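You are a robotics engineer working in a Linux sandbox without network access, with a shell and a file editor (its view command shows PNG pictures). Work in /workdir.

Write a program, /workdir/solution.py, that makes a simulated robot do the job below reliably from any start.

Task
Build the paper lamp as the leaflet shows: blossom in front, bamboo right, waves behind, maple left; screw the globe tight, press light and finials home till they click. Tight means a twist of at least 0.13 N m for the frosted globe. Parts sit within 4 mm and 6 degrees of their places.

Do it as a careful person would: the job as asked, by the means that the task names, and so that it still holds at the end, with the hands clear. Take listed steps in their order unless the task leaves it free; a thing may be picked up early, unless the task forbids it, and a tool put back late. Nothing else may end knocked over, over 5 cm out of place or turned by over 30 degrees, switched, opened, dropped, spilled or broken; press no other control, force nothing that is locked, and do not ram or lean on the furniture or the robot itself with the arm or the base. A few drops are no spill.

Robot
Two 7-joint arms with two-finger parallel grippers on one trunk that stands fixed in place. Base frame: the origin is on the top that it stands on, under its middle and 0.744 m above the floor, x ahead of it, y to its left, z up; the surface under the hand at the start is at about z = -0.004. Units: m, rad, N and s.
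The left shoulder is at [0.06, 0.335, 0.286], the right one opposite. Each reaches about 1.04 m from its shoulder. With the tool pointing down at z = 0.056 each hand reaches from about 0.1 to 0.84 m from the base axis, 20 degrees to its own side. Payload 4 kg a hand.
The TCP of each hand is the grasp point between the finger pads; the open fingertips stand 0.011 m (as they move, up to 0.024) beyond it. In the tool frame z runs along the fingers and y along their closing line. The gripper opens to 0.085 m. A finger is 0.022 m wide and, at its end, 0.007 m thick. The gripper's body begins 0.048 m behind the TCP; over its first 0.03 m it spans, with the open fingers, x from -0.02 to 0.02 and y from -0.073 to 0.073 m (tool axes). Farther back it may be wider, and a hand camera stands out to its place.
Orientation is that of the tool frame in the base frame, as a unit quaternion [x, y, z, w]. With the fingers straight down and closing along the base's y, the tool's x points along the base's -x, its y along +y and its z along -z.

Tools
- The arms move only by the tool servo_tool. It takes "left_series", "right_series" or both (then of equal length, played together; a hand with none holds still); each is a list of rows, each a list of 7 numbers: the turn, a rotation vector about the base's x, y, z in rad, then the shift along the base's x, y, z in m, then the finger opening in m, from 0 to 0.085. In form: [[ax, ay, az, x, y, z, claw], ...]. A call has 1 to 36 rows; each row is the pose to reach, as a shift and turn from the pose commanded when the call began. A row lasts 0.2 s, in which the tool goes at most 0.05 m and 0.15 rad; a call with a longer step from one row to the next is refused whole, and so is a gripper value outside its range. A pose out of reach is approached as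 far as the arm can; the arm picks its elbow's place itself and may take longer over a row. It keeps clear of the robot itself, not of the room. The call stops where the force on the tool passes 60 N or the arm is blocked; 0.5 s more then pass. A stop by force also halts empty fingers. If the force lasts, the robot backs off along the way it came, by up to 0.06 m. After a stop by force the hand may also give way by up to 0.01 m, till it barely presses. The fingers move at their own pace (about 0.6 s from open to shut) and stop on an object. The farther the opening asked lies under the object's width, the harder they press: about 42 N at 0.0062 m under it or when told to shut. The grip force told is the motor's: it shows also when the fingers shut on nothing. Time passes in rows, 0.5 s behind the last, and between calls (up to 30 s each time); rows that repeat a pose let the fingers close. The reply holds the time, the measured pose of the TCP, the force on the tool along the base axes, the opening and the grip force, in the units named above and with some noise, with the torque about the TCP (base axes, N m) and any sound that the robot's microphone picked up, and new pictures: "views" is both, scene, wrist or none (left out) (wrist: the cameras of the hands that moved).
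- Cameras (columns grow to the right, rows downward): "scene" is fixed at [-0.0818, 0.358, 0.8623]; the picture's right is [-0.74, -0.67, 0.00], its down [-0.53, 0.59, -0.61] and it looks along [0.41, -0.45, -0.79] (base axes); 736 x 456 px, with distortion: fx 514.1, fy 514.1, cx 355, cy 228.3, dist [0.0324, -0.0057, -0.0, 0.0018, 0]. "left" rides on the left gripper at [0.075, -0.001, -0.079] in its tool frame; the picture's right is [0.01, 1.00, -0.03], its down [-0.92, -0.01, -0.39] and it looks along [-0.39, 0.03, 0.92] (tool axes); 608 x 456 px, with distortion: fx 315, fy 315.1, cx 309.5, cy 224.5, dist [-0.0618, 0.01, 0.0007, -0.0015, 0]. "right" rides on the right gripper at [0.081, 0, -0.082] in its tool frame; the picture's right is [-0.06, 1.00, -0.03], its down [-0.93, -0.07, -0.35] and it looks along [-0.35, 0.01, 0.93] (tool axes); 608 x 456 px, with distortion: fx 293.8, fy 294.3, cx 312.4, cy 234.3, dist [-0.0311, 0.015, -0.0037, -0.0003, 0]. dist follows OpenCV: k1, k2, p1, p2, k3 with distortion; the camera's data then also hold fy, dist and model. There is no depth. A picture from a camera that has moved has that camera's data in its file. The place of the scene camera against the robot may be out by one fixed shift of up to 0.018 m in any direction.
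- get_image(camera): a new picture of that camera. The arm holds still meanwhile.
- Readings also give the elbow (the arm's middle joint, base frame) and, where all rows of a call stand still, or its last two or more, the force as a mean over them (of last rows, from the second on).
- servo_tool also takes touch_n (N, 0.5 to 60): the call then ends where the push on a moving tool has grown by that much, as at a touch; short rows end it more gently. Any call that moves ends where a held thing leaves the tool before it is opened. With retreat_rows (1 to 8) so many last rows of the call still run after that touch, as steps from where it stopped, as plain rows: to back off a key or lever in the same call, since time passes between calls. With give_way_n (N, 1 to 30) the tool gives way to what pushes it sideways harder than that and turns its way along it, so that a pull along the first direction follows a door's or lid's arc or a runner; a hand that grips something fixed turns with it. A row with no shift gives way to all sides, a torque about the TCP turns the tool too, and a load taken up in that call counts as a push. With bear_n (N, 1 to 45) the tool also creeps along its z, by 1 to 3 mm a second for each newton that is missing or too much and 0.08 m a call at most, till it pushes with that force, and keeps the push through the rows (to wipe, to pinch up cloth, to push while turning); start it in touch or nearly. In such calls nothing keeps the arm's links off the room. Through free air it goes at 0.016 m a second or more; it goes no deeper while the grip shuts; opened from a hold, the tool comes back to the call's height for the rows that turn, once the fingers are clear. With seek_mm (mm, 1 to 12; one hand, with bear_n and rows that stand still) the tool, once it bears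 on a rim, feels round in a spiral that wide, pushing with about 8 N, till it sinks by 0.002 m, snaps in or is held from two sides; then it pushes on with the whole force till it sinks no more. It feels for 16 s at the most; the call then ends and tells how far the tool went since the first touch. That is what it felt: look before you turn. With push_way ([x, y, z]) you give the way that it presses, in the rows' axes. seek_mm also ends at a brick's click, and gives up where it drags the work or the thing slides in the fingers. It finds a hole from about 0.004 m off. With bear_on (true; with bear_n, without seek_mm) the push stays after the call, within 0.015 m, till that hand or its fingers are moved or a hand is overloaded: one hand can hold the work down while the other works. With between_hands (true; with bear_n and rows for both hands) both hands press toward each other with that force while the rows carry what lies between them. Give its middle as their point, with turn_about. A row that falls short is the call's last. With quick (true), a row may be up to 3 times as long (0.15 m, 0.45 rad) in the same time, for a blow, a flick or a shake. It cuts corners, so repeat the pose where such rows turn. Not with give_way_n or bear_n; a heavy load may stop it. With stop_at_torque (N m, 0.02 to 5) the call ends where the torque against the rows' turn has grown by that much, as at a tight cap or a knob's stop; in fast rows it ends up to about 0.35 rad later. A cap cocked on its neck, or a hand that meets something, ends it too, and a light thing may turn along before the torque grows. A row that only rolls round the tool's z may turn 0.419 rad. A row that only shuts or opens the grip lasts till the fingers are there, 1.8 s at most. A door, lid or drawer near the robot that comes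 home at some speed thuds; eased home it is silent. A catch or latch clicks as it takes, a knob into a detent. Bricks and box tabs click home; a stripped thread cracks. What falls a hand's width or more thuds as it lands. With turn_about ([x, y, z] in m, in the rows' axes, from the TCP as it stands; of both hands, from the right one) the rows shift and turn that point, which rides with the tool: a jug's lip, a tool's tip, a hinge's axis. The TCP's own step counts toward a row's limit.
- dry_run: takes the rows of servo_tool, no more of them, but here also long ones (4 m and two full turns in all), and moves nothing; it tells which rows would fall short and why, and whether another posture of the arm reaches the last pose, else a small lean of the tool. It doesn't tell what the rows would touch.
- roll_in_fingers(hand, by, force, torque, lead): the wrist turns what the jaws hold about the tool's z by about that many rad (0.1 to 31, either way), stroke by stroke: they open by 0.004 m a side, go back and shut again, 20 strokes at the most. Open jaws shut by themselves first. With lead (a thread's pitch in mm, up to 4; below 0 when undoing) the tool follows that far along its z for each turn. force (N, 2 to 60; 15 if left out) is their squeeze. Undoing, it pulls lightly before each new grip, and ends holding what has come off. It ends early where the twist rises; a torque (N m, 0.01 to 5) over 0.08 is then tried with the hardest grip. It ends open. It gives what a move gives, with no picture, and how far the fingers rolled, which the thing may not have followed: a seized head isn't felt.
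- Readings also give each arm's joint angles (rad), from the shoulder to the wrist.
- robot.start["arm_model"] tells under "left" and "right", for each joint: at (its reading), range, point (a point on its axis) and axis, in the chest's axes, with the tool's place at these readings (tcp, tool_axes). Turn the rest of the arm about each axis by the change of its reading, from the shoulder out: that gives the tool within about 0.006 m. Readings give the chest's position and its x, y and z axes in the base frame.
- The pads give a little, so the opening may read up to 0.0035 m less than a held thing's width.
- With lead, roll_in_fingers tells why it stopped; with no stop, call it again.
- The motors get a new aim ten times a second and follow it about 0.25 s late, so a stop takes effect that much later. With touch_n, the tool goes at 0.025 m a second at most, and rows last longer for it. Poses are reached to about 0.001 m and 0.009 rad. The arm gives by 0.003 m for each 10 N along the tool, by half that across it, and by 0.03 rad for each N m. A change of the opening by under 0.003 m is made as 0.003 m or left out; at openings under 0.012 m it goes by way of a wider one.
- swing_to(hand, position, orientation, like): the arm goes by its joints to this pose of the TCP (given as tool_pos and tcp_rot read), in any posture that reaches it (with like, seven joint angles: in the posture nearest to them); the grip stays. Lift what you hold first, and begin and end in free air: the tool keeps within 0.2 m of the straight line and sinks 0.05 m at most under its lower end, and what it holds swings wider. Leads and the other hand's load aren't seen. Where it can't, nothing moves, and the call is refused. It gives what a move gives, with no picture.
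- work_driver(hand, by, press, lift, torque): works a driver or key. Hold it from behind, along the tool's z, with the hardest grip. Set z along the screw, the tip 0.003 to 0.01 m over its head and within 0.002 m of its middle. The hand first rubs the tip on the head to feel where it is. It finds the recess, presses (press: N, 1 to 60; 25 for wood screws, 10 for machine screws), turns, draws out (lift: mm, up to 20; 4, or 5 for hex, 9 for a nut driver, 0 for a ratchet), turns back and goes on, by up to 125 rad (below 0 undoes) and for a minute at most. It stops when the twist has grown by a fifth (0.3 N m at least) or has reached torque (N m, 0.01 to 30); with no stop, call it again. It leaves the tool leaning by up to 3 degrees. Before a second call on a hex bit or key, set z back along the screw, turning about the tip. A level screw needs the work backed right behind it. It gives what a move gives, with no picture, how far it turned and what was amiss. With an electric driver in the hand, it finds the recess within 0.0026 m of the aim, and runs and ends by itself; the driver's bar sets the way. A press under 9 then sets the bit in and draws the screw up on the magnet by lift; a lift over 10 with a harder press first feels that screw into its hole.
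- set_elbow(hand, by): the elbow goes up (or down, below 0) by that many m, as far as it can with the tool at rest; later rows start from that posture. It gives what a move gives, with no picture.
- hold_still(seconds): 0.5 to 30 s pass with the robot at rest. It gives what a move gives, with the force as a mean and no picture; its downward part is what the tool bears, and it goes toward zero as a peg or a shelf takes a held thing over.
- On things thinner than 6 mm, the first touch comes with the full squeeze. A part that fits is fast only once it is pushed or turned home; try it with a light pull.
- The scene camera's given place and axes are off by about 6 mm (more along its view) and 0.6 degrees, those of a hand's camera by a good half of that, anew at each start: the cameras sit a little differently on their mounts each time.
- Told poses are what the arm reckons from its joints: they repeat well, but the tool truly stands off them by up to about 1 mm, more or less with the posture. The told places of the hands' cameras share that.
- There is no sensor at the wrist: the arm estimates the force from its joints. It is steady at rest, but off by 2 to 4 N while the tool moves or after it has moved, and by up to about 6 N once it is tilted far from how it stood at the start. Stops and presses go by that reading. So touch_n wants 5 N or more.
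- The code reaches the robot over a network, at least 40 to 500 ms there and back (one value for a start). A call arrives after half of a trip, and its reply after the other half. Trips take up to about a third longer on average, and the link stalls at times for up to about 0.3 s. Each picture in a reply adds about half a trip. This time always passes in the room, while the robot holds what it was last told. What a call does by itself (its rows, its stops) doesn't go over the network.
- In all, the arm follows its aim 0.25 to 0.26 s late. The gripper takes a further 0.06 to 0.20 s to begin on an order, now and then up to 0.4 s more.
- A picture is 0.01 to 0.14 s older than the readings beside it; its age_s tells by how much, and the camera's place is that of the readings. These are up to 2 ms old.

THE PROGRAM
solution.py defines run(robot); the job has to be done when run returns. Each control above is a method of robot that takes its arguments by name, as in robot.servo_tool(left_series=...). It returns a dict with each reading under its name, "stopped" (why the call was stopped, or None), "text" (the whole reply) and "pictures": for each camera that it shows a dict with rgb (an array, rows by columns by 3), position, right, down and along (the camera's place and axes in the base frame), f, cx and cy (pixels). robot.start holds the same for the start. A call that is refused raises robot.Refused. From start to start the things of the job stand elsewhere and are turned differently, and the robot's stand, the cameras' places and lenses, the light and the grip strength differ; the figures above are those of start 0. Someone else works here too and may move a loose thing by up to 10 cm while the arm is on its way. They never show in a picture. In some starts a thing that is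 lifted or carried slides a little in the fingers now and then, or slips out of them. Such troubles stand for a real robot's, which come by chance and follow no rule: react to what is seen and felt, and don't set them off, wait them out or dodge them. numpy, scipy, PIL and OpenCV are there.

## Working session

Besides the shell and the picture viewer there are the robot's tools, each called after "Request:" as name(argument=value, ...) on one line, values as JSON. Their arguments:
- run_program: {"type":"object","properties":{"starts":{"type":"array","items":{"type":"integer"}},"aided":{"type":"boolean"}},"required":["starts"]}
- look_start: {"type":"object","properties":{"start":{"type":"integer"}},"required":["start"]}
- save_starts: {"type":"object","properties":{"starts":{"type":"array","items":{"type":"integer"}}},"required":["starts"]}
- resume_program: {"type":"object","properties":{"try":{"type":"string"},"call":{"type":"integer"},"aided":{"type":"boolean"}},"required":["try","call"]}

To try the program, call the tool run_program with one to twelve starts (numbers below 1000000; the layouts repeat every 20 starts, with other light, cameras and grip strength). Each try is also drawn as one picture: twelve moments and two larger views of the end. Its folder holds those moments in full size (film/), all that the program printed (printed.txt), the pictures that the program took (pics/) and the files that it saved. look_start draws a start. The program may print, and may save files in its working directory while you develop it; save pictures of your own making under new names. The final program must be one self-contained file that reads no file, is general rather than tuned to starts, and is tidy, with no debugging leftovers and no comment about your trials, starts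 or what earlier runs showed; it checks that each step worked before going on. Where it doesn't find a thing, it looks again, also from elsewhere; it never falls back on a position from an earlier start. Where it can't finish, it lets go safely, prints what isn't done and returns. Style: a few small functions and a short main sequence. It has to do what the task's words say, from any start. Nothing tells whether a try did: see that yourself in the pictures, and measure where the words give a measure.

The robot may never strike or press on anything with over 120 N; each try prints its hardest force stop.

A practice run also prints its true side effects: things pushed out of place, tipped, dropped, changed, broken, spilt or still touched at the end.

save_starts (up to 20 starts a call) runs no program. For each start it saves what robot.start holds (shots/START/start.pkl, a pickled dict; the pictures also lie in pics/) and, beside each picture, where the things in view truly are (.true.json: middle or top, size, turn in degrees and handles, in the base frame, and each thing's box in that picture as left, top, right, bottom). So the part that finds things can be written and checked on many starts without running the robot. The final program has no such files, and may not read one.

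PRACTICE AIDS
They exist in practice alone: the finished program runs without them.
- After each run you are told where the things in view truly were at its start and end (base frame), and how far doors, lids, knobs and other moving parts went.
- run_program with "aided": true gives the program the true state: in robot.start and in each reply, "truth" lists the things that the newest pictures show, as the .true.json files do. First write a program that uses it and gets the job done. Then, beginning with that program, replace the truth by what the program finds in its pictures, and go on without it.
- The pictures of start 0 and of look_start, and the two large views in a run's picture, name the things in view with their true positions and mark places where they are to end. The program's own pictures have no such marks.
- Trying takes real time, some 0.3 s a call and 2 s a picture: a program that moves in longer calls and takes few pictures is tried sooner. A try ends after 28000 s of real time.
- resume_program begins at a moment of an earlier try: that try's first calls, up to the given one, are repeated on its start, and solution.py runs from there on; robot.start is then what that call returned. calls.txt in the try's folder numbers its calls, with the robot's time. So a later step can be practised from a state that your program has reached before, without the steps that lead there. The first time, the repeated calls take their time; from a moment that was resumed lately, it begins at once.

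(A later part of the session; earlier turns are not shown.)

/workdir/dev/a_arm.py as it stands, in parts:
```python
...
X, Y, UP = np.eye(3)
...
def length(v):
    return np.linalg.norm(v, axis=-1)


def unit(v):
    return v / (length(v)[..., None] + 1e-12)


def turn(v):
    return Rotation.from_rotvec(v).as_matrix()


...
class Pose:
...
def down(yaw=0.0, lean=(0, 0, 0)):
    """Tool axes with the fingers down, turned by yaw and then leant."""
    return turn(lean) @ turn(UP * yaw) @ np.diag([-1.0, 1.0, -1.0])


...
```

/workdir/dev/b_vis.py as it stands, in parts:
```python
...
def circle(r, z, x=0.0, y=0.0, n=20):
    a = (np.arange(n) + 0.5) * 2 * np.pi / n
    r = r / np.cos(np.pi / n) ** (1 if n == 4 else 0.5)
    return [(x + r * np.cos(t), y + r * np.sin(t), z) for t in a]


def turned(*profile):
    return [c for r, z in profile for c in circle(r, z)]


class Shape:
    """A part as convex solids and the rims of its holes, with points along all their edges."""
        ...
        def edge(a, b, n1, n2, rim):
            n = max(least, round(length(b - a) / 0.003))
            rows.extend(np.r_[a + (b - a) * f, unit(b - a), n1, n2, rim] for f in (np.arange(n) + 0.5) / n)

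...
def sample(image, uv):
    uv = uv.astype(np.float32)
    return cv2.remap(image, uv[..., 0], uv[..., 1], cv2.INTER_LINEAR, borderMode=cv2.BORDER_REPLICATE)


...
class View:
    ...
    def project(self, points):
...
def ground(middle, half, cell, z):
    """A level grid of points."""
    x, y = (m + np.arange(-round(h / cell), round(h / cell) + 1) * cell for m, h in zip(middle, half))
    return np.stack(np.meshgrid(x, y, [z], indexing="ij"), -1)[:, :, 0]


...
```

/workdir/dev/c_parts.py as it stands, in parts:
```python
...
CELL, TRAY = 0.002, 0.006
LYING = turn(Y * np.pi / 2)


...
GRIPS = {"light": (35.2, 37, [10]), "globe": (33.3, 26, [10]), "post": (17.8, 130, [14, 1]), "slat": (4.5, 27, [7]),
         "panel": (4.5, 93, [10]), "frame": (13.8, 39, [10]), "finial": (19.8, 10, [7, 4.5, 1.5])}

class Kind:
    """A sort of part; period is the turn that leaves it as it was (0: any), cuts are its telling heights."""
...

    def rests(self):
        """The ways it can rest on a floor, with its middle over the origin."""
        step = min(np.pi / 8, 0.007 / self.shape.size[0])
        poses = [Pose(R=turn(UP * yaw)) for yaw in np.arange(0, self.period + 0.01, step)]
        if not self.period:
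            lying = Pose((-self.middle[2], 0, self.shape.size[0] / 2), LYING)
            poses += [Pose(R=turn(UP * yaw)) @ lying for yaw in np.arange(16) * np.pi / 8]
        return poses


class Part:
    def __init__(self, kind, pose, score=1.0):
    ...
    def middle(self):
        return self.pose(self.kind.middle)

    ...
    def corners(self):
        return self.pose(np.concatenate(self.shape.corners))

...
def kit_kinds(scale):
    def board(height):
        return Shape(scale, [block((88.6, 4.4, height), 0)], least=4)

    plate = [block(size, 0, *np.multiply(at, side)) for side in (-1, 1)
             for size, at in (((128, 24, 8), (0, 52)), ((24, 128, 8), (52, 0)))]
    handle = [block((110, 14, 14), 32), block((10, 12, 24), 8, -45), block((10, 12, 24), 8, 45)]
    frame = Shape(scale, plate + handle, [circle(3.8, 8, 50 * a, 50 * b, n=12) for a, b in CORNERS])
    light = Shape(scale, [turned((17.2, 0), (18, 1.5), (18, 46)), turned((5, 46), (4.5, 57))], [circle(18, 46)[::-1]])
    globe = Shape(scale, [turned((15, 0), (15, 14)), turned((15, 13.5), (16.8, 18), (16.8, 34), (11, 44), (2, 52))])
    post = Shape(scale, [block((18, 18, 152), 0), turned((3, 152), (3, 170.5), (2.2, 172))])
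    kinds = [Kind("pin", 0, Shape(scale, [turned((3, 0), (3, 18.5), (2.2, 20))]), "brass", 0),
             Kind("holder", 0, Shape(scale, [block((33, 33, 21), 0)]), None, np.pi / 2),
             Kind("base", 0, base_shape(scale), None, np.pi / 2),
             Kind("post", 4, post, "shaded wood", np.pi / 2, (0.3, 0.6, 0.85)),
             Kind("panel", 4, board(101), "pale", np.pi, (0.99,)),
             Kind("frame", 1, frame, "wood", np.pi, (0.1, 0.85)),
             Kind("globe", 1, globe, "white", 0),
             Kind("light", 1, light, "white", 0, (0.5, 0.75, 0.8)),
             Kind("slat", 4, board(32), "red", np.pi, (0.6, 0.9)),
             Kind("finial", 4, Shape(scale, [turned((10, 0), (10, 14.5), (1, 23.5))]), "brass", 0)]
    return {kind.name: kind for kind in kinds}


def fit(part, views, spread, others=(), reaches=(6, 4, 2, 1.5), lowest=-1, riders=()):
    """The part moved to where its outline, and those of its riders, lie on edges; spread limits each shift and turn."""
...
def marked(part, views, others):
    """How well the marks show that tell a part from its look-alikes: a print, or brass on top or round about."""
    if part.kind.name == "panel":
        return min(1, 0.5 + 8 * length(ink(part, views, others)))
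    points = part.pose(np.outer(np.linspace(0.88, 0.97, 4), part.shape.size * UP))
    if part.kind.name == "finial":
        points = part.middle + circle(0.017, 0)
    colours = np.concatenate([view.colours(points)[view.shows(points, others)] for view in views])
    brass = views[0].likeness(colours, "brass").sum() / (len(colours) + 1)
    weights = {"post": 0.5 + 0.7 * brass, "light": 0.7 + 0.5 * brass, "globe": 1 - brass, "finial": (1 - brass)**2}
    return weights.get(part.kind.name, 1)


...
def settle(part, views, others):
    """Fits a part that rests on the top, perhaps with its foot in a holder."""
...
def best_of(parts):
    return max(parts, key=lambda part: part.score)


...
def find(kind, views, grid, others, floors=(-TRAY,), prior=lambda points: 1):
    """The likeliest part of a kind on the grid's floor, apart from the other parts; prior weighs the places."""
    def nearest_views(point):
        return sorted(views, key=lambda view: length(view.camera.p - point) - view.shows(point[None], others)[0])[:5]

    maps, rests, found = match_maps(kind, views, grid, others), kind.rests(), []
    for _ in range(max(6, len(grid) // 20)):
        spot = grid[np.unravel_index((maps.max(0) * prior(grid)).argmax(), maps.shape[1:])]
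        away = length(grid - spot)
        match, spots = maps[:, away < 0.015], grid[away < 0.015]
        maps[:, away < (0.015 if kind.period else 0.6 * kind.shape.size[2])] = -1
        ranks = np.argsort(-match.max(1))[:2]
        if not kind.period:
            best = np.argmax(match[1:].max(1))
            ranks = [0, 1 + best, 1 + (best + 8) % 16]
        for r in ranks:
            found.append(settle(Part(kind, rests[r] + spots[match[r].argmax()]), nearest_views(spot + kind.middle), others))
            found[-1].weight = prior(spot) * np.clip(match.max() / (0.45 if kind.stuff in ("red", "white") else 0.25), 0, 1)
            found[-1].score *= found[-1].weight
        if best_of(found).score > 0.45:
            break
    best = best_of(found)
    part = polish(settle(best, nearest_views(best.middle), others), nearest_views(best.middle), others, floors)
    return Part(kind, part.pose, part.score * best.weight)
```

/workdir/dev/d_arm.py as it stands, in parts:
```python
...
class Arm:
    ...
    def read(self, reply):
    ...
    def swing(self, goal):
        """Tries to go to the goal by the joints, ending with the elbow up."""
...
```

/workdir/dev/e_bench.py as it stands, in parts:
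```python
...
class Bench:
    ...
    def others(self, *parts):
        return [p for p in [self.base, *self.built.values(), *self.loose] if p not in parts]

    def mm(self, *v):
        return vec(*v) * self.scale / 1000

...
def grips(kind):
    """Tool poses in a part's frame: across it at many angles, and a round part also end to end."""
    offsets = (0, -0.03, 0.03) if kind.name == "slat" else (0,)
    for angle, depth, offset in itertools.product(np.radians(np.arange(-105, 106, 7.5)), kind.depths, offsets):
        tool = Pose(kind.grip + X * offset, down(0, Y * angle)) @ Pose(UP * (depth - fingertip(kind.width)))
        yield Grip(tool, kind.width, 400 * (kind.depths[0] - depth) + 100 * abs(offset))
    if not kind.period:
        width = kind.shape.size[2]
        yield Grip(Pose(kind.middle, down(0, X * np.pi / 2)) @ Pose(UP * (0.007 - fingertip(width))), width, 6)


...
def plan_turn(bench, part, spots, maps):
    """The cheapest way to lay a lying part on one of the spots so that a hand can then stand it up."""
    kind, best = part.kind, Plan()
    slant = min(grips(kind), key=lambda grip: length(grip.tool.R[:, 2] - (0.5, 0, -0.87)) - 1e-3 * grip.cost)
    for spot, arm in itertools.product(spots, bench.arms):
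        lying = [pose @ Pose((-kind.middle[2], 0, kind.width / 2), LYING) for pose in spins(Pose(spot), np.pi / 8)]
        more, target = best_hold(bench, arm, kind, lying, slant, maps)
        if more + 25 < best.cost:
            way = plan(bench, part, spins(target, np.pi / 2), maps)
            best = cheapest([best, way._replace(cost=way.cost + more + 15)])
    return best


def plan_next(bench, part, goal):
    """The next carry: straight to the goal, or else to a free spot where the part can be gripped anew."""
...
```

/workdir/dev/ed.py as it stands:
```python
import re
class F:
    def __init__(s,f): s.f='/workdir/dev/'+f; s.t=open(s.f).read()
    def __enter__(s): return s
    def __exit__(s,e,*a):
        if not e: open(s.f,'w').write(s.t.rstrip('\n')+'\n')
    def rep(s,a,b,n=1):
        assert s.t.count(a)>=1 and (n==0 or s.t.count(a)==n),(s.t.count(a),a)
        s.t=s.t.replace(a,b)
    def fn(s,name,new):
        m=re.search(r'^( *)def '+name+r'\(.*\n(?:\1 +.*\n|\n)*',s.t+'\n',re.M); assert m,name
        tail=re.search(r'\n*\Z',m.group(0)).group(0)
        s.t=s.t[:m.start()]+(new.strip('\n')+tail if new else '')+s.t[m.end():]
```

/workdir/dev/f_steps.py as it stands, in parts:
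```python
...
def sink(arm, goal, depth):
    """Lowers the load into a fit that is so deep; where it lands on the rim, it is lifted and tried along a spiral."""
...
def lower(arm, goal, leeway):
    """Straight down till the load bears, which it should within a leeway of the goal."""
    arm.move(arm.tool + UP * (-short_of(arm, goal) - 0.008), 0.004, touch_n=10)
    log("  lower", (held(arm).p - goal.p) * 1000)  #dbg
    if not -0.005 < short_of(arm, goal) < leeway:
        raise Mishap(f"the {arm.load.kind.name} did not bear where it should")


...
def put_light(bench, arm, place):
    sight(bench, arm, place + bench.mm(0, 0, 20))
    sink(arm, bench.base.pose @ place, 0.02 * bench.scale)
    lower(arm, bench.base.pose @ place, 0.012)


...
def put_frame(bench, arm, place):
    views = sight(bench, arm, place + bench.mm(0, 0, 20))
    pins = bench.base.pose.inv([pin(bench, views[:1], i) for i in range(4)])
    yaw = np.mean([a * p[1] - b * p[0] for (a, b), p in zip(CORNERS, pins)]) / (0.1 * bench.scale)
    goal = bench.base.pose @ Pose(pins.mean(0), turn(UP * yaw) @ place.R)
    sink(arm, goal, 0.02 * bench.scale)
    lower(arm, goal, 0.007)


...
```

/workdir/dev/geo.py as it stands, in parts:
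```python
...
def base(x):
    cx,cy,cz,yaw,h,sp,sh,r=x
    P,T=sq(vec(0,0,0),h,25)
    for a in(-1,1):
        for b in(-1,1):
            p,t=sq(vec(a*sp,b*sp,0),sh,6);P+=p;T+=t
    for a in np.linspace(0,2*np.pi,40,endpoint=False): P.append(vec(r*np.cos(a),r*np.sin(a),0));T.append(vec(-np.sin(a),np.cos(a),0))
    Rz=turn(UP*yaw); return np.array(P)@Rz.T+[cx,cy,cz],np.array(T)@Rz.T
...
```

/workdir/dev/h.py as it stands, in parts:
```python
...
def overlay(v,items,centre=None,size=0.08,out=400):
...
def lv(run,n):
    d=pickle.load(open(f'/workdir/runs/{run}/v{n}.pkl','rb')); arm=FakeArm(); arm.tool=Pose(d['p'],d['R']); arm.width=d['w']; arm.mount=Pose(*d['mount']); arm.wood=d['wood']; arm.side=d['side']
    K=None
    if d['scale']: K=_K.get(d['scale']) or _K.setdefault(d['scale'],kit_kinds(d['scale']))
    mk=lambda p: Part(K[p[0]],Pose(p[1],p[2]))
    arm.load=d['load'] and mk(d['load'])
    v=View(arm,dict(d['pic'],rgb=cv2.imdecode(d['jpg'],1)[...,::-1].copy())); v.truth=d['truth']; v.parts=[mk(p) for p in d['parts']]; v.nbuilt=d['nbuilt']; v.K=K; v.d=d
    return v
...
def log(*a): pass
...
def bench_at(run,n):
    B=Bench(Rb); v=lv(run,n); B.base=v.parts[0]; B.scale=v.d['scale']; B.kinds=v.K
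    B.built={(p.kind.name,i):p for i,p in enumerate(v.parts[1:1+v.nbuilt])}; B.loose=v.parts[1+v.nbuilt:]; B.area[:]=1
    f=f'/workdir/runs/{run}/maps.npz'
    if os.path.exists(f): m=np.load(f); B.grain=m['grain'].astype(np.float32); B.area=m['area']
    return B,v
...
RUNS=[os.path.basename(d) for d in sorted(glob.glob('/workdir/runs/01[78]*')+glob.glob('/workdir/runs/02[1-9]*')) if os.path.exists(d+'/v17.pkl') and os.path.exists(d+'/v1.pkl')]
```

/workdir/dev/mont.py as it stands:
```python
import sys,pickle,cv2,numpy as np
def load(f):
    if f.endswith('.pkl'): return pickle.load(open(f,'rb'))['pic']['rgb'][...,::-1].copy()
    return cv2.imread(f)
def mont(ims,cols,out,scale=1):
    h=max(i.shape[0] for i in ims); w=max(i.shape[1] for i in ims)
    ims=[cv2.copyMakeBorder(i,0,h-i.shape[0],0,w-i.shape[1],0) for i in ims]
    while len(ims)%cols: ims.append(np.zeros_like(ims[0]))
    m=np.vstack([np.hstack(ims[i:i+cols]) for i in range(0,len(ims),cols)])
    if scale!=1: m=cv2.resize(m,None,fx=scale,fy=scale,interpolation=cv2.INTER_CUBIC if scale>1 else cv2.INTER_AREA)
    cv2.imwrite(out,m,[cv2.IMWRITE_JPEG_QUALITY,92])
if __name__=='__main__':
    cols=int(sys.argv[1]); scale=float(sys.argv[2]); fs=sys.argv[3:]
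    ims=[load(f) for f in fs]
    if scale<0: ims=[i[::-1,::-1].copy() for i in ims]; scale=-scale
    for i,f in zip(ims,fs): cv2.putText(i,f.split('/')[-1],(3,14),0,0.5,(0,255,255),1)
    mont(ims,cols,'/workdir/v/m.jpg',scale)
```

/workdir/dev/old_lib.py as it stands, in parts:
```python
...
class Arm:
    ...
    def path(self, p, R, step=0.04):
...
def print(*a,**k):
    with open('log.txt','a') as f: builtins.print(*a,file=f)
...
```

View /workdir/v/m.jpg

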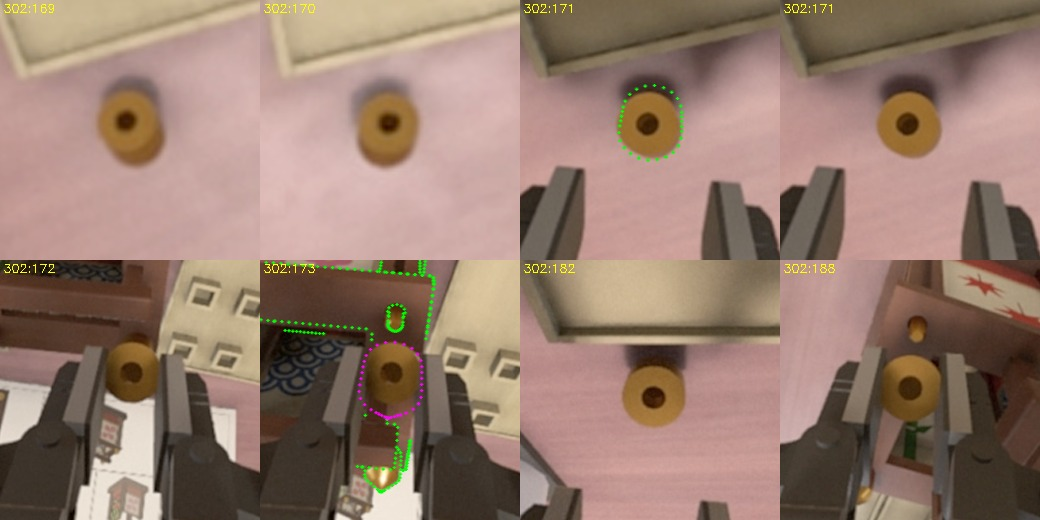

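```bash
cd /workdir/dev
./lg 023/312 '#(19|2[0-9]) ' | grep -E "sink|lower|load|press|PLAN|refit" | cut -c1-130; ./lg 023/312 '#12[5-9] ' | grep -E "sink|lower|load" | cut -c1-130;  ./lg 023/308 '#13[5-9] ' | grep -E "sink|lower|load" | cut -c1-130; grep -l "sink 14" ../runs/023*/log.txt; sed -n 1,75p b_vis.py
```

```text
146 #19 refit light .330 [1.6 -.1 -.7] .328 [1.4 -.2 -1.3] True err[-.024 .242 -.439]
164 #21   load light [-1.5 .0 1.5] err[.070 .128 .560] tilt1
169 #21   sink 0 [.000 .000] [-.6 -.6 -7.3]
171 #21   lower [-.9 -.3 12.3]
178 #23   load light [-.501 .000 .499] err[-1.1 -1.3 -1.5]
182 #23   sink 0 [.000 .000] [.6 .6 -2.2]
186 #23   sink 1 [-.8 .7] [-1.0 .9 -2.5]
189 #23   sink 2 [.1 -1.3] [-.0 -1.5 -2.5]
193 #23   sink 3 [.9 1.2] [.9 1.3 -2.4]
197 #23   sink 4 [-1.7 -.3] [-2.3 -1.3 -7.0]
198 #23   lower [-2.2 -.8 12.4]
205 #24   load light [-.500 .000 .500] err[-.4 -.9 -1.7] tilt1
215 #24 PLAN light [.251 .242 .025] 2.663 right [.0 .0 -1.0] .000 -> [.295 -.076 .007]
226 #26 refit light .573 [1.4 1.9 -.0] .600 [1.5 1.8 -.0] True err[.1 -.4 -1.6]
229 #27 refit light .538 [1.4 1.6 -.1] .491 [1.5 1.6 -.2] True err[.0 -.6 -1.6]
247 #29   load light [-.500 .000 -.003] err[-.3 -.6 -1.5]
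252 #29   sink 0 [.000 .000] [.2 -.1 -7.2]
253 #29   lower [.0 .3 9.4]
255 #29   press 25 [294.1 -75.8 57.4] [4.1 1.7 25.6] False
270 #29   press 36 [294.1 -76.6 82.9] [2.5 .1 36.3] True
1148 #127   load frame [-1.0 .0 1.0] err[-1.1 .7 4.7]
1153 #127   sink 0 [.000 .000] [.2 .0 -8.0]
1155 #127   lower [.2 .1 7.1]
1160 #129   load frame [-1.0 .0 1.5] err[-.3 .7 5.9]
1166 #129   sink 0 [.000 .000] [-.2 -.3 -6.9]
1168 #129   lower [.3 -.2 5.5]
1046 #137   load frame [-1.0 .0 5.5] err[-.0 .8 6.5]
1050 #137   sink 0 [.000 .000] [-.9 .2 -4.3]
1051 #137   lower [-.4 -1.4 9.6]
1056 #139   load frame [-2.5 .0 .0] err[.170 -.526 -.325] tilt7
1059 #139   sink 0 [.000 .000] [.9 -.4 .9]
1062 #139   sink 1 [-.8 .7] [-.8 .9 -5.8]
1064 #139   lower [.6 -1.2 1.6]
../runs/023_start319/log.txt


# ---------------------------------------------------------------- shapes

def block(size, z, x=0.0, y=0.0):
    """Corners of a box that stands at height z, in mm."""
    return [(x + a * size[0] / 2, y + b * size[1] / 2, z + c * size[2]) for a in (-1, 1) for b in (-1, 1) for c in (0, 1)]


def circle(r, z, x=0.0, y=0.0, n=20):
    a = (np.arange(n) + 0.5) * 2 * np.pi / n
    r = r / np.cos(np.pi / n) ** (1 if n == 4 else 0.5)
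    return [(x + r * np.cos(t), y + r * np.sin(t), z) for t in a]


def turned(*profile):
    return [c for r, z in profile for c in circle(r, z)]


class Shape:
    """A part as convex solids and the rims of its holes, with points along all their edges."""

    def __init__(self, scale, solids, rims=(), least=1):
        self.scale, self.planes, self.corners, rows = scale, [], [], []

        def edge(a, b, n1, n2, rim):
            n = max(least, round(length(b - a) / 0.003))
            rows.extend(np.r_[a + (b - a) * f, unit(b - a), n1, n2, rim] for f in (np.arange(n) + 0.5) / n)

        for corners in solids:
            hull = ConvexHull(np.array(corners) * scale / 1000)
            self.corners.append(hull.points)
            self.planes.append(np.unique(hull.equations.round(7), axis=0))
            for i, neighbours in enumerate(hull.neighbors):
                for k, j in enumerate(neighbours):
                    n1, n2 = hull.equations[[i, j], :3]
                    if i < j and n1 @ n2 < 0.9999:
                        edge(*hull.points[np.delete(hull.simplices[i], k)], n1, n2, 0)
        for rim in rims:
            rim = np.array(rim) * scale / 1000
            for a, b in zip(rim, np.roll(rim, -1, 0)):
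                edge(a, b, UP, np.cross(UP, unit(b - a)), 1)
        rows = np.array(rows)
        self.points, self.along, self.n1, self.n2 = np.split(rows[:, :12], 4, axis=1)
        self.rim = rows[:, 12] > 0
        self.size = np.ptp(np.concatenate(self.corners), axis=0)

    def first_hit(self, eye, rays):
        """How far each ray from the eye goes before it meets the shape."""
        first = np.full(len(rays), np.inf)
        for planes in self.planes:
            slope = rays @ planes[:, :3].T
            t = -(planes[:, :3] @ eye + planes[:, 3]) / np.where(np.abs(slope) < 1e-9, 1e-9, slope)
            enter, leave = np.where(slope < -1e-9, t, 0).max(1), np.where(slope >= -1e-9, t, np.inf).min(1)
            first = np.where(enter < leave, np.minimum(first, enter), first)
        return first

    def gap(self, points):
        """About how far the points lie outside the shape."""
        return np.min([(points @ planes[:, :3].T + planes[:, 3]).max(-1) for planes in self.planes], 0)

    def outline(self, eye):
        """The edge points that show as an outline from the eye, and their outward ways."""
        ray = unit(self.points - eye)
        f1, f2 = (self.n1 * ray).sum(1), (self.n2 * ray).sum(1)
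        keep = np.where(self.rim, f1 < -0.55, f1 * f2 < 0)
        points, ray, rim = self.points[keep], ray[keep], self.rim[keep]
        out = np.cross(ray, self.along[keep])
        slant = length(out)
        out = unit(out) * np.sign((out * (self.n2[keep] + self.n1[keep] * ~rim[:, None])).sum(1))[:, None]
        beside = points + np.where(rim[:, None], UP, out) * 0.0006 - eye
        behind = self.first_hit(eye, unit(beside)) - length(beside)
        keep = (behind > np.where(rim, 0, 0.004)) & (slant > 0.2)
        return points[keep], out[keep]
```

```bash
cd /workdir/dev && python3 - <<'E'
import glob,pickle,collections,json,re,os
C=collections.defaultdict(set)
for d in glob.glob('../runs/0*_start*'):
    s=int(d.split('start')[1])
    for n in (6,7,8,14,15,16):
        if os.path.exists(f'{d}/v{n}.pkl'):
            D=pickle.load(open(f'{d}/v{n}.pkl','rb'))
            if D['load']: continue
            for t in D['truth']:
                C[t['name'].split()[-1],int(round(t['tilt']/30)*30)].add(s)
print({k:(len(v) if len(v)>4 else v) for k,v in sorted(C.items())})
E
for f in ../runs/0{17,18,21,22,23}*/log.txt; do awk '/STEP/{exit} /notice finial/ && ($8=="False" || $9<0.42){print FILENAME,$5,$6,$7,$8,$9}' $f; done | sed 's/..\/runs\///; s/\/log.txt//' | sort -u -t t -k3,3 | head -30; sed -n 75,175p b_vis.py
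```

```text
{('base', 0): 41, ('frame', 0): 41, ('globe', 0): 9, ('globe', 90): 32, ('light', 0): 22, ('light', 90): 19, ('panel', 0): 41, ('post', 0): 41, ('slat', 0): 41}
017_start1 [0.194 0.341 0.009] True 0.401
018_start11 [0.414 -0.013 0.013] True 0.401
018_start2 [0.156 0.214 0.008] False 0.483
021_start206 [0.463 0.165 0.012] True 0.250
021_start208 [0.303 -0.048 0.010] True 0.151
021_start208 [0.357 -0.000 0.010] True 0.174
021_start214 [0.174 0.359 0.009] True 0.375
021_start214 [0.390 0.245 0.010] True 0.366
021_start215 [0.238 0.168 0.009] True 0.236
021_start215 [0.252 0.213 0.009] True 0.260
021_start215 [0.291 0.029 0.009] True 0.222
021_start215 [0.323 0.071 0.009] True 0.223
022_start301 [0.195 0.340 0.011] True 0.311
022_start301 [0.328 0.183 0.010] True 0.399
022_start302 [0.158 0.214 0.007] False 0.360
023_start302 [0.159 0.213 0.011] True 0.345
022_start305 [0.173 -0.032 0.008] True 0.387
023_start311 [0.414 -0.014 0.012] True 0.352
023_start315 [0.237 0.167 0.008] True 0.334
023_start315 [0.292 0.028 0.008] True 0.390
023_start315 [0.323 0.070 0.009] True 0.363
017_start6 [0.463 0.165 0.013] True 0.279
018_start8 [0.274 0.061 0.008] True 0.366
018_start8 [0.304 -0.048 0.008] True 0.377
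018_start8 [0.330 0.056 0.008] True 0.292
018_start8 [0.357 -0.000 0.008] True 0.385
018_start9 [0.271 0.088 0.008] True 0.416
018_start9 [0.300 0.050 0.008] True 0.398


CORNERS = [(1, -1), (1, 1), (-1, -1), (-1, 1)]


def base_shape(scale):
    holes = [circle(9.5, 30, 50 * a, 50 * b, n=4) for a, b in CORNERS] + [circle(18.55, 30, n=36)]
    shape = Shape(scale, [block((137.8, 137.8, 30), 0)], holes + [circle(68.9, 30, n=4)[::-1]])
    shape.n2[~shape.rim] = shape.n1[~shape.rim]
    return shape


# ---------------------------------------------------------------- seeing

def sample(image, uv):
    uv = uv.astype(np.float32)
    return cv2.remap(image, uv[..., 0], uv[..., 1], cv2.INTER_LINEAR, borderMode=cv2.BORDER_REPLICATE)


def hue(colour):
    return np.log(colour[..., :2] / colour[..., 1:])


# Ranges of log red/green and log green/blue against the base's wood, and of log brightness against the picture.
STUFFS = {
    "wood": [(-0.15, 0.7), (-0.6, 1.2), (-9, -0.4)],
    "shaded wood": [(-0.45, 0.7), (-0.6, 1.2), (-9, -0.6)],
    "brass": [(-0.2, 0.9), (0.8, 9), (-9, 9)],
    "white": [(-1.6, -0.4), (-1.2, 0.4), (0.7, 9)],
    "pale": [(-1.2, -0.1), (-0.9, 0.9), (-0.3, 9)],
    "red": [(0.35, 9), (-0.7, 9), (-9, 9)],
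}
# Stuffs that outshine the tray: in which channel, over what width at most (m), and by how much (log).
BRIGHTER = {"white": (2, 0.048, 0.55), "pale": (1, 0.015, 0.3)}


class View:
    """A picture of a hand camera, in linear light."""

    def __init__(self, arm, picture):
        self.arm, self.tool, self.width, self.lens = arm, arm.tool, arm.width, picture
        self.load = [Part(arm.load.kind, arm.tool @ arm.load.pose)] if arm.load else []
        self.image = cv2.GaussianBlur((picture["rgb"] / np.float32(255)) ** 2.2, (0, 0), 0.7) + 0.001
        self.level = np.median(self.image[:300:4, ::4, 1])
        self.clear = np.pad(np.ones(np.subtract(self.image.shape[:2], 8), np.float32), 4)
        tip, gap = fingertip(self.width), self.width / 2
        levels = [(0.0125, gap - 0.001, gap + 0.012, tip + 0.001), (0.0125, gap - 0.001, gap + 0.018, tip - 0.034),
                  (0.021, gap, gap + 0.034, tip - 0.04), (0.021, 0.008, 0.075, -0.06), (0.03, -0.01, 0.075, -0.061),
                  (0.05, -0.01, 0.075, -0.07)]
        for side, pair in itertools.product((-1, 1), zip(levels, levels[1:])):
            corners = [(a * x, side * y, z) for x, *ys, z in pair for y in ys for a in (-1, 1)]
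            self.paint(self.clear, self.tool(corners), 0)

    @property
    def camera(self):
        return self.tool @ self.arm.mount

    def from_tool(self):
        """The same picture with the tool's frame as the world."""
        view = copy.copy(self)
        view.tool, view.load = Pose(), []
        return view

    def project(self, points):
        local = self.camera.inv(points)
        x, y = np.moveaxis(local[..., :2] / np.maximum(local[..., 2:], 0.005), -1, 0)
        k1, k2, p1, p2, k3 = self.lens["dist"]
        r = np.minimum(x * x + y * y, 2.5)
        gain = 1 + r * (k1 + r * (k2 + r * k3)) + 2 * (p1 * y + p2 * x)
        return np.stack([self.lens["f"] * (x * gain + p2 * r) + self.lens["cx"] - 0.5,
                         self.lens["fy"] * (y * gain + p1 * r) + self.lens["cy"] - 0.5], -1)

    def paint(self, image, corners, value):
        cv2.fillConvexPoly(image, cv2.convexHull((self.project(corners) * 8).astype(np.int32)), value, shift=3)

    def across(self, points, out, steps):
        """Pixel size at each point, and the picture places along its outward way."""
        pixel = self.camera.inv(points)[:, 2] / self.lens["f"]
        return pixel, self.project(points[:, None] + (out * pixel[:, None])[:, None] * steps[:, None])

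    def edges(self, points, out, reach, stuff=None):
        """How many pixels outward of each point its edge lies, how plain that edge is, and the pixel's size."""
        steps = np.arange(-reach - 3, reach + 3.1, 0.5)
        pixel, uv = self.across(points, out, steps)
        colour = sample(self.image, uv)
        slope = length(colour[:, 6:-4] - colour[:, 4:-6])
        left, peak, right = slope[:, :-2], slope[:, 1:-1], slope[:, 2:]
        plain = length(np.sqrt(colour[:, 9:-3]) - np.sqrt(colour[:, 3:-9]))
        plain = plain / (plain + 0.05) * ((peak >= left) & (peak > right))
        if stuff:
            like = self.likeness(colour, stuff)
            plain = plain * (0.2 + 0.8 * like[:, 2:-10] * (1 - 0.5 * like[:, 10:-2]))
        best = np.arange(len(points)), np.argmax(plain * np.exp(-0.5 * (steps[6:-6] / reach)**2), 1)
        fine = (left - right)[best] / np.minimum((left - 2 * peak + right)[best], -1e-9)
        return steps[6:-6][best[1]] + 0.25 * np.clip(fine, -1, 1), plain[best], pixel

    def likeness(self, colour, stuff):
        """How much colours look like a stuff, from 0 to 1."""
        red, green, blue = np.moveaxis(np.log(colour), -1, 0)
        tones, like = (red - green - self.arm.wood[0], green - blue - self.arm.wood[1], green - np.log(self.level)), 1
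        for tone, (low, high), soft in zip(tones, STUFFS[stuff], (0.3, 0.5, 0.7)):
```

```bash
cd /workdir/dev && python3 - <<'E'
from ed import F
with F('b_vis.py') as f:
    f.rep("edge(a, b, UP, np.cross(UP, unit(b - a)), 1)","edge(a, b, UP if a[2] else -UP, np.cross(UP, unit(b - a)), 1)")
    f.rep("np.where(rim[:, None], UP, out)","np.where(rim[:, None], self.n1[keep], out)")
with F('c_parts.py') as f:
    f.rep('''[turned((10, 0), (10, 14.5), (1, 23.5))])''','''[turned((10, 0), (10, 14.5), (1, 23.5))], [circle(3.5, 0, n=12)])''')
    f.rep('''        return poses

''','''        return poses + [Pose(2 * self.middle, down())] * (self.name == "finial")

''')
    f.rep('''            best = np.argmax(match[1:].max(1))
            ranks = [0, 1 + best, 1 + (best + 8) % 16]''','''            best = np.argmax(match[1:17].max(1))
            ranks = [0, 1 + best, 1 + (best + 8) % 16, *range(17, len(rests))]''')
with F('e_bench.py') as f:
    f.rep("np.arange(-105, 106, 7.5)","np.arange(-150, 151, 7.5)")
with F('f_steps.py') as f:
    f.rep("lower(arm, bench.base.pose @ place, 0.012)","lower(arm, bench.base.pose @ place, 0.017)")
    f.rep('''    sink(arm, goal, 0.02 * bench.scale)
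    lower(arm, goal, 0.007)''','''    sink(arm, goal, 0.02 * bench.scale)
    lower(arm, goal, 0.009)''')
E
cat > t_tmp.py <<'E'
from h import *
ims=[]
for run,ns in (('023_start302',(169,170,171)),('023_start302',(14,15,16)),('023_start319',(161,162,163,164))):
    B,v=bench_at(run,171 if '302' in run else 169); vs=[lv(run,n) for n in ns]; p=B.loose[-1]; o=B.others(p)
    f=find(p.kind,vs,ground(p.middle,(.03,.03),CELL,B.base.pose.p[2]+TRAY),o)
    print(f.score,f.pose.R[:,2],(f.middle-UP*B.base.pose.p[2])*1000,[round(settle(Part(p.kind,r+(f.middle-r(p.kind.middle))),vs,o).score,2) for r in p.kind.rests()[::2]+p.kind.rests()[-1:]])
    ims+=[overlay(v,[(f.shape,f.pose,(0,255,0))],f.middle,0.05,200) for v in vs[-3:]]
    p.pose=f.pose; goal=B.base.pose@Pose(B.mm(-50,50,175))
    for i in range(4):
        t0=time.time(); c,arm,grip,now,then=plan_next(B,p,goal)
        if arm is None: print('XXX'); break
        print(' ',arm.side,round(c),[round(np.degrees(np.arccos(min(1,-(q@grip.tool).R[2,2])))) for q in (now,then)],grip.cost,then.p,then.R[:,2],time.time()-t0); p.pose=then
        if length(then.p-goal.p)<1e-6: break
mont(ims,5,'/workdir/v/m.jpg')
E
OPENBLAS_NUM_THREADS=1 python3 t_tmp.py | sed 's/np.float64//g'
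```

```text
0.2998978334492978 [ 1.    0.09 -0.  ] [158.68 213.24  12.67] [(0.27), (0.29), (0.27), (0.23), (0.25), (0.24), (0.21), (0.28), (0.27), (0.26)]
  left 67 [38, 53] 2.1999999999999997 [ 0.42 -0.1   0.  ] [0. 0. 1.] 9.594422578811646
  right 2 [0, 0] 0.0 [ 0.2  -0.06  0.16] [0. 0. 1.] 0.4844493865966797
0.35641600196283046 [0. 0. 1.] [158.93 212.63  15.53] [(0.38), (0.32), (0.32), (0.28), (0.28), (0.29), (0.26), (0.33), (0.32), (0.27)]
  right 11 [8, 8] 0.0 [ 0.2  -0.06  0.16] [0. 0. 1.] 0.47858524322509766
0.2800364227026037 [ 0.3   0.96 -0.  ] [133.43  44.72   9.39] [(0.32), (0.22), (0.41), (0.29), (0.36), (0.39), (0.24), (0.26), (0.22), (0.29)]
  right 64 [38, 53] 2.1999999999999997 [ 0.43  0.03 -0.  ] [0. 0. 1.] 1.8393712043762207
  left 2 [0, 0] 0.0 [0.24 0.02 0.16] [0. 0. 1.] 0.47466516494750977
```

View /workdir/v/m.jpg

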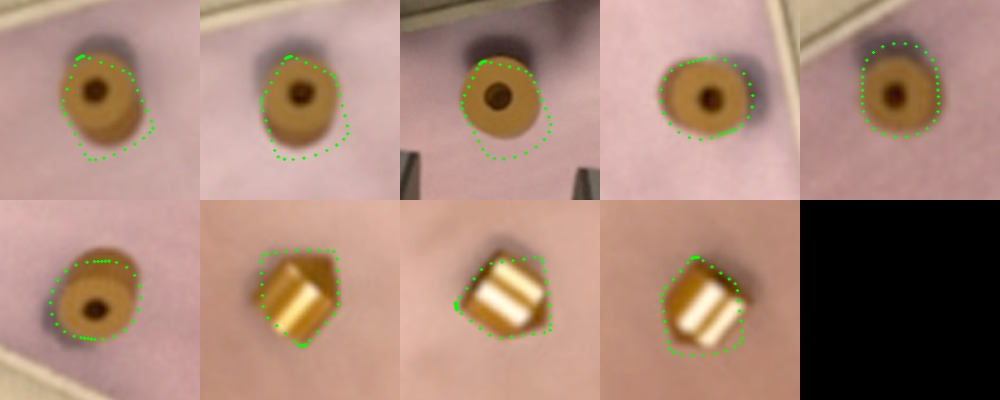

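```bash
cd /workdir/dev && cat > t_tmp.py <<'E'
from h import *
ims=[]
for run,ns in (('023_start302',(169,170,171,14,15,16)),('023_start319',(161,162,163,164))):
    B,v=bench_at(run,171 if '302' in run else 169); vs=[lv(run,n) for n in ns]; p=B.loose[-1]; o=B.others(p); K=p.kind
    R=[]
    for tilt in (0,90,135,180):
        for az in range(0,360,30):
            r=Pose(R=turn(UP*np.radians(az))@turn(Y*np.radians(tilt)))
            mid=p.middle*(1,1,0)+UP*(B.base.pose.p[2]+.01)
            R.append(fit(Part(K,r+(mid-r(K.middle))),vs,(.005,.005,.002,.2,.2,.2),o,(4,3,2,1.5,1.5)))
    R.sort(key=lambda f:-f.score)
    for f in R[:15:2]: a=f.pose.R[:,2]; print(f'{f.score:.2f} tilt {np.degrees(np.arccos(a[2])):.0f} az {np.degrees(np.arctan2(a[1],a[0])):.0f}',(f.middle-UP*B.base.pose.p[2])*1000)
    f=R[0]; print()
    ims+=[overlay(v,[(f.shape,f.pose,(0,255,0))],f.middle,0.04,250) for v in vs[:4]]
mont(ims,4,'/workdir/v/m.jpg')
E
OPENBLAS_NUM_THREADS=1 python3 t_tmp.py
```

```text
0.58 tilt 139 az 171 [154.59 213.71   8.01]
0.54 tilt 36 az -9 [159.4  213.14  13.02]
0.54 tilt 36 az -9 [159.4  213.14  13.02]
0.51 tilt 36 az -9 [159.44 213.14  13.14]
0.51 tilt 36 az -9 [159.44 213.14  13.14]
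0.43 tilt 66 az 1 [160.42 213.43  12.87]
0.43 tilt 25 az -4 [159.27 213.35  12.11]
0.43 tilt 25 az -4 [159.27 213.35  12.11]

0.40 tilt 91 az 76 [133.4   44.72   9.27]
0.37 tilt 13 az 72 [133.51  44.22  10.25]
0.37 tilt 13 az 72 [133.51  44.22  10.25]
0.37 tilt 15 az 65 [133.62  44.35  10.54]
0.37 tilt 15 az 65 [133.62  44.35  10.54]
0.35 tilt 92 az 172 [134.81  45.51   9.43]
0.32 tilt 5 az 115 [132.78  42.82  10.3 ]
0.32 tilt 5 az 115 [132.78  42.82  10.3 ]
```

View /workdir/v/m.jpg

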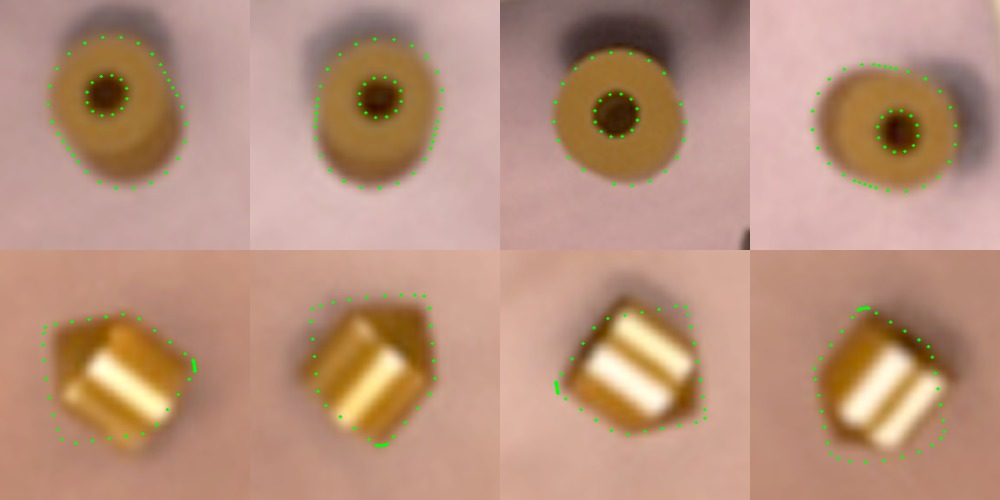

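```bash
cd /workdir/dev && python3 - <<'E'
from ed import F
with F('c_parts.py') as f:
    f.fn('rests','''    def rests(self):
        """The ways it can rest on a floor, with its middle over the origin."""
        step = min(np.pi / 8, 0.007 / self.shape.size[0])
        poses = [Pose(R=turn(UP * yaw)) for yaw in np.arange(0, self.period + 0.01, step)]
        tilts = {"light": [90], "globe": [90], "finial": [90, 139]}.get(self.name, [])
        return poses + [Pose(R=turn(UP * i * np.pi / 8)) @ self.tipped(tilt) for tilt in tilts for i in range(16)]

    def tipped(self, degrees):
        pose = Pose(R=turn(Y * np.radians(degrees))) @ Pose(-self.middle)
        return pose + UP * -pose(np.concatenate(self.shape.corners))[:, 2].min()
''')
    f.rep('LYING = turn(Y * np.pi / 2)\n','')
    f.rep("circle(3.5, 0, n=12)","circle(3.2, 0, n=12)")
    f.rep('''            best = np.argmax(match[1:17].max(1))
            ranks = [0, 1 + best, 1 + (best + 8) % 16, *range(17, len(rests))]''','''            best = np.argmax(match[1:].max(1))
            ranks = range(0, len(rests), 2) if kind.name == "finial" else [0, 1 + best, 1 + (best + 8) % 16]''')
    f.rep("[7, 4.5, 1.5]","[7, 4.5, 0.7]")
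with F('e_bench.py') as f:
    f.rep("pose @ Pose((-kind.middle[2], 0, kind.width / 2), LYING)","pose @ kind.tipped(90)")
E
cat > t_fin.py <<'E'
from h import *
import re
cv2.setNumThreads(1)
out=[]
for run in [r for r in RUNS if r[:3]>='021'][int(sys.argv[1])::2]:
    L=open(f'../runs/{run}/log.txt').read()
    for m in re.finditer(r'#(\d+) refit finial.*\n(?:.*swing.*\n)?\d+ #(\d+) refit finial',L):
        n=int(m[2]); B,v=bench_at(run,n); vs=[lv(run,k) for k in(n-2,n-1,n)]
        p=min((p for p in B.loose if p.kind.name=='finial'),key=lambda p:length(p.middle-v.tool.p)); o=B.others(p); K=p.kind; rs=K.rests()
        floor=p.middle*(1,1,0)+UP*min(p.corners[:,2].min(),B.base.pose.p[2]+TRAY)
        row=[]
        for V in (vs[:2],vs):
            S=[settle(Part(K,r+floor),V,o).score for r in rs[::2]]; row+=[S[0],max(S[1:9])/S[0],max(S[9:])/S[0]]
        out.append((max(row[1:3]+row[4:]),run[:3]+run[9:],n,np.array(row)))
print(len(out))
for o in sorted(out,key=lambda o:-o[0])[:9]: print(*o[1:])
E
(OPENBLAS_NUM_THREADS=1 python3 t_fin.py 0 > /tmp/p0 2>&1 &  OPENBLAS_NUM_THREADS=1 python3 t_fin.py 1 > /tmp/p1 2>&1; wait); cat /tmp/p0 /tmp/p1
```

```text
58
023315 154 [0.33 1.06 1.01 0.35 0.89 0.82]
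022301 167 [0.44 0.92 0.85 0.35 1.04 0.91]
021206 170 [0.36 0.97 0.92 0.33 0.91 0.75]
022211 158 [0.53 0.81 0.71 0.42 0.87 0.69]
021214 157 [0.35 0.86 0.76 0.34 0.85 0.69]
023313 160 [0.37 0.72 0.83 0.34 0.71 0.72]
021216 148 [0.47 0.82 0.75 0.52 0.74 0.63]
021212 142 [0.55 0.7  0.79 0.39 0.69 0.82]
022301 140 [0.41 0.76 0.81 0.38 0.74 0.72]
68
023302 171 [0.31 0.89 1.57 0.29 1.01 1.76]
022302 186 [0.37 1.02 1.56 0.37 0.92 1.5 ]
022302 182 [0.36 1.09 1.55 0.28 1.17 1.56]
022302 200 [0.27 1.11 1.25 0.24 1.03 1.35]
021215 164 [0.25 1.01 0.88 0.27 0.85 0.78]
021217 167 [0.46 0.72 0.92 0.44 0.67 0.76]
023319 178 [0.52 0.75 0.92 0.57 0.62 0.72]
021215 176 [0.28 0.92 0.88 0.29 0.81 0.82]
023307 169 [0.43 0.91 0.82 0.44 0.81 0.78]
```

```bash
cd /workdir/dev && python3 - <<'E'
from ed import F
with F('c_parts.py') as f:
    f.rep('''    weights = {"post": 0.5 + 0.7 * brass, "light": 0.7 + 0.5 * brass, "globe": 1 - brass, "finial": (1 - brass)**2}
''','''    weights = {"post": 0.5 + 0.7 * brass, "light": 0.7 + 0.5 * brass, "globe": 1 - brass,
               "finial": (1 - brass)**2 * (1 if part.upright else 0.87)}
''')
E
cat > t_tmp.py <<'E'
from h import *
cases=[]
for run,ns,n0 in (('023_start319',(161,162,163,164),169),('023_start319',(165,166,167,168),169),('023_start302',(169,170,171),171),('023_start315',(152,153),154),('022_start301',(165,166,167),167),('021_start215',(162,163),164),('023_start319',(176,177,178),178)):
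    B,v=bench_at(run,n0); p=B.loose[-1] if n0==169 else min((p for p in B.loose if p.kind.name=='finial'),key=lambda p:length(p.middle-v.tool.p)); cases.append((B,p,[lv(run,n) for n in ns]))
for h,r,H in ((14.5,10,23.5),(14.5,10,22),(15,8,23),(16,8,23),(16,8,24),(14,8,22)):
    print(h,r,H,end=': ')
    for B,p,vs in cases:
        K=Kind('finial',4,Shape(B.scale,[turned((10,0),(10,h)),turned((r,h),(.7,H))] if r<10 else [turned((10,0),(10,h),(.7,H))],[circle(3.2,0,n=12)]),'brass',0)
        floor=p.middle*(1,1,0)+UP*min(p.corners[:,2].min(),B.base.pose.p[2]+TRAY)
        F=[settle(Part(K,q+floor),vs,B.others(p)) for q in K.rests()[::2]]; b=best_of(F[1:]); a=b.pose.R[:,2]
        sec=max(f.score for f in F[1:] if f.pose.R[:,2]@a<.8)
        print(f'{F[0].score:.2f}/{b.score:.2f}/{sec:.2f}@{np.degrees(np.arctan2(a[1],a[0])):.0f}',end='  ')
    print()
E
OPENBLAS_NUM_THREADS=1 python3 t_tmp.py
```

```text
14.5 10 23.5: 0.30/0.35/0.29@73  0.36/0.35/0.30@-156  0.29/0.45/0.27@173  0.33/0.30/0.29@163  0.35/0.31/0.27@36  0.25/0.23/0.20@71  0.57/0.36/0.31@109  
14.5 10 22: 0.30/0.38/0.36@-150  0.36/0.34/0.33@-153  0.28/0.44/0.33@173  0.33/0.32/0.30@163  0.36/0.33/0.29@37  0.25/0.23/0.21@71  0.57/0.38/0.36@112  
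15 8 23: 0.29/0.35/0.26@73  0.36/0.35/0.33@-157  0.28/0.43/0.28@169  0.34/0.30/0.29@108  0.35/0.30/0.26@36  0.27/0.22/0.18@69  0.55/0.35/0.32@109  
16 8 23: 0.30/0.34/0.28@73  0.36/0.34/0.30@-154  0.29/0.43/0.29@173  0.37/0.29/0.28@156  0.33/0.31/0.27@53  0.29/0.23/0.19@71  0.52/0.35/0.34@113  
16 8 24: 0.31/0.33/0.28@73  0.36/0.34/0.29@-157  0.29/0.43/0.28@173  0.37/0.28/0.28@158  0.33/0.29/0.24@36  0.29/0.23/0.18@72  0.53/0.34/0.30@112  
14 8 22: 0.33/0.35/0.29@76  0.36/0.33/0.33@169  0.28/0.45/0.28@171  0.36/0.30/0.29@-144  0.34/0.31/0.26@37  0.27/0.22/0.20@69  0.54/0.33/0.33@109  
```

```bash
cd /workdir/dev && cat > t_tmp.py <<'E'
from h import *
ims=[]
B,v=bench_at('023_start319',169); p=B.loose[-1]
for n in range(160,169):
    v=lv('023_start319',n); g=ground(p.middle,(.02,.02),.0002,B.base.pose.p[2]+.0095)
    ims.append(sample(v.lens['rgb'][...,::-1].copy(),v.project(g))[:200,:200])
mont(ims,5,'/workdir/v/m.jpg')
E
OPENBLAS_NUM_THREADS=1 python3 t_tmp.py
```

```text
(no output)
```

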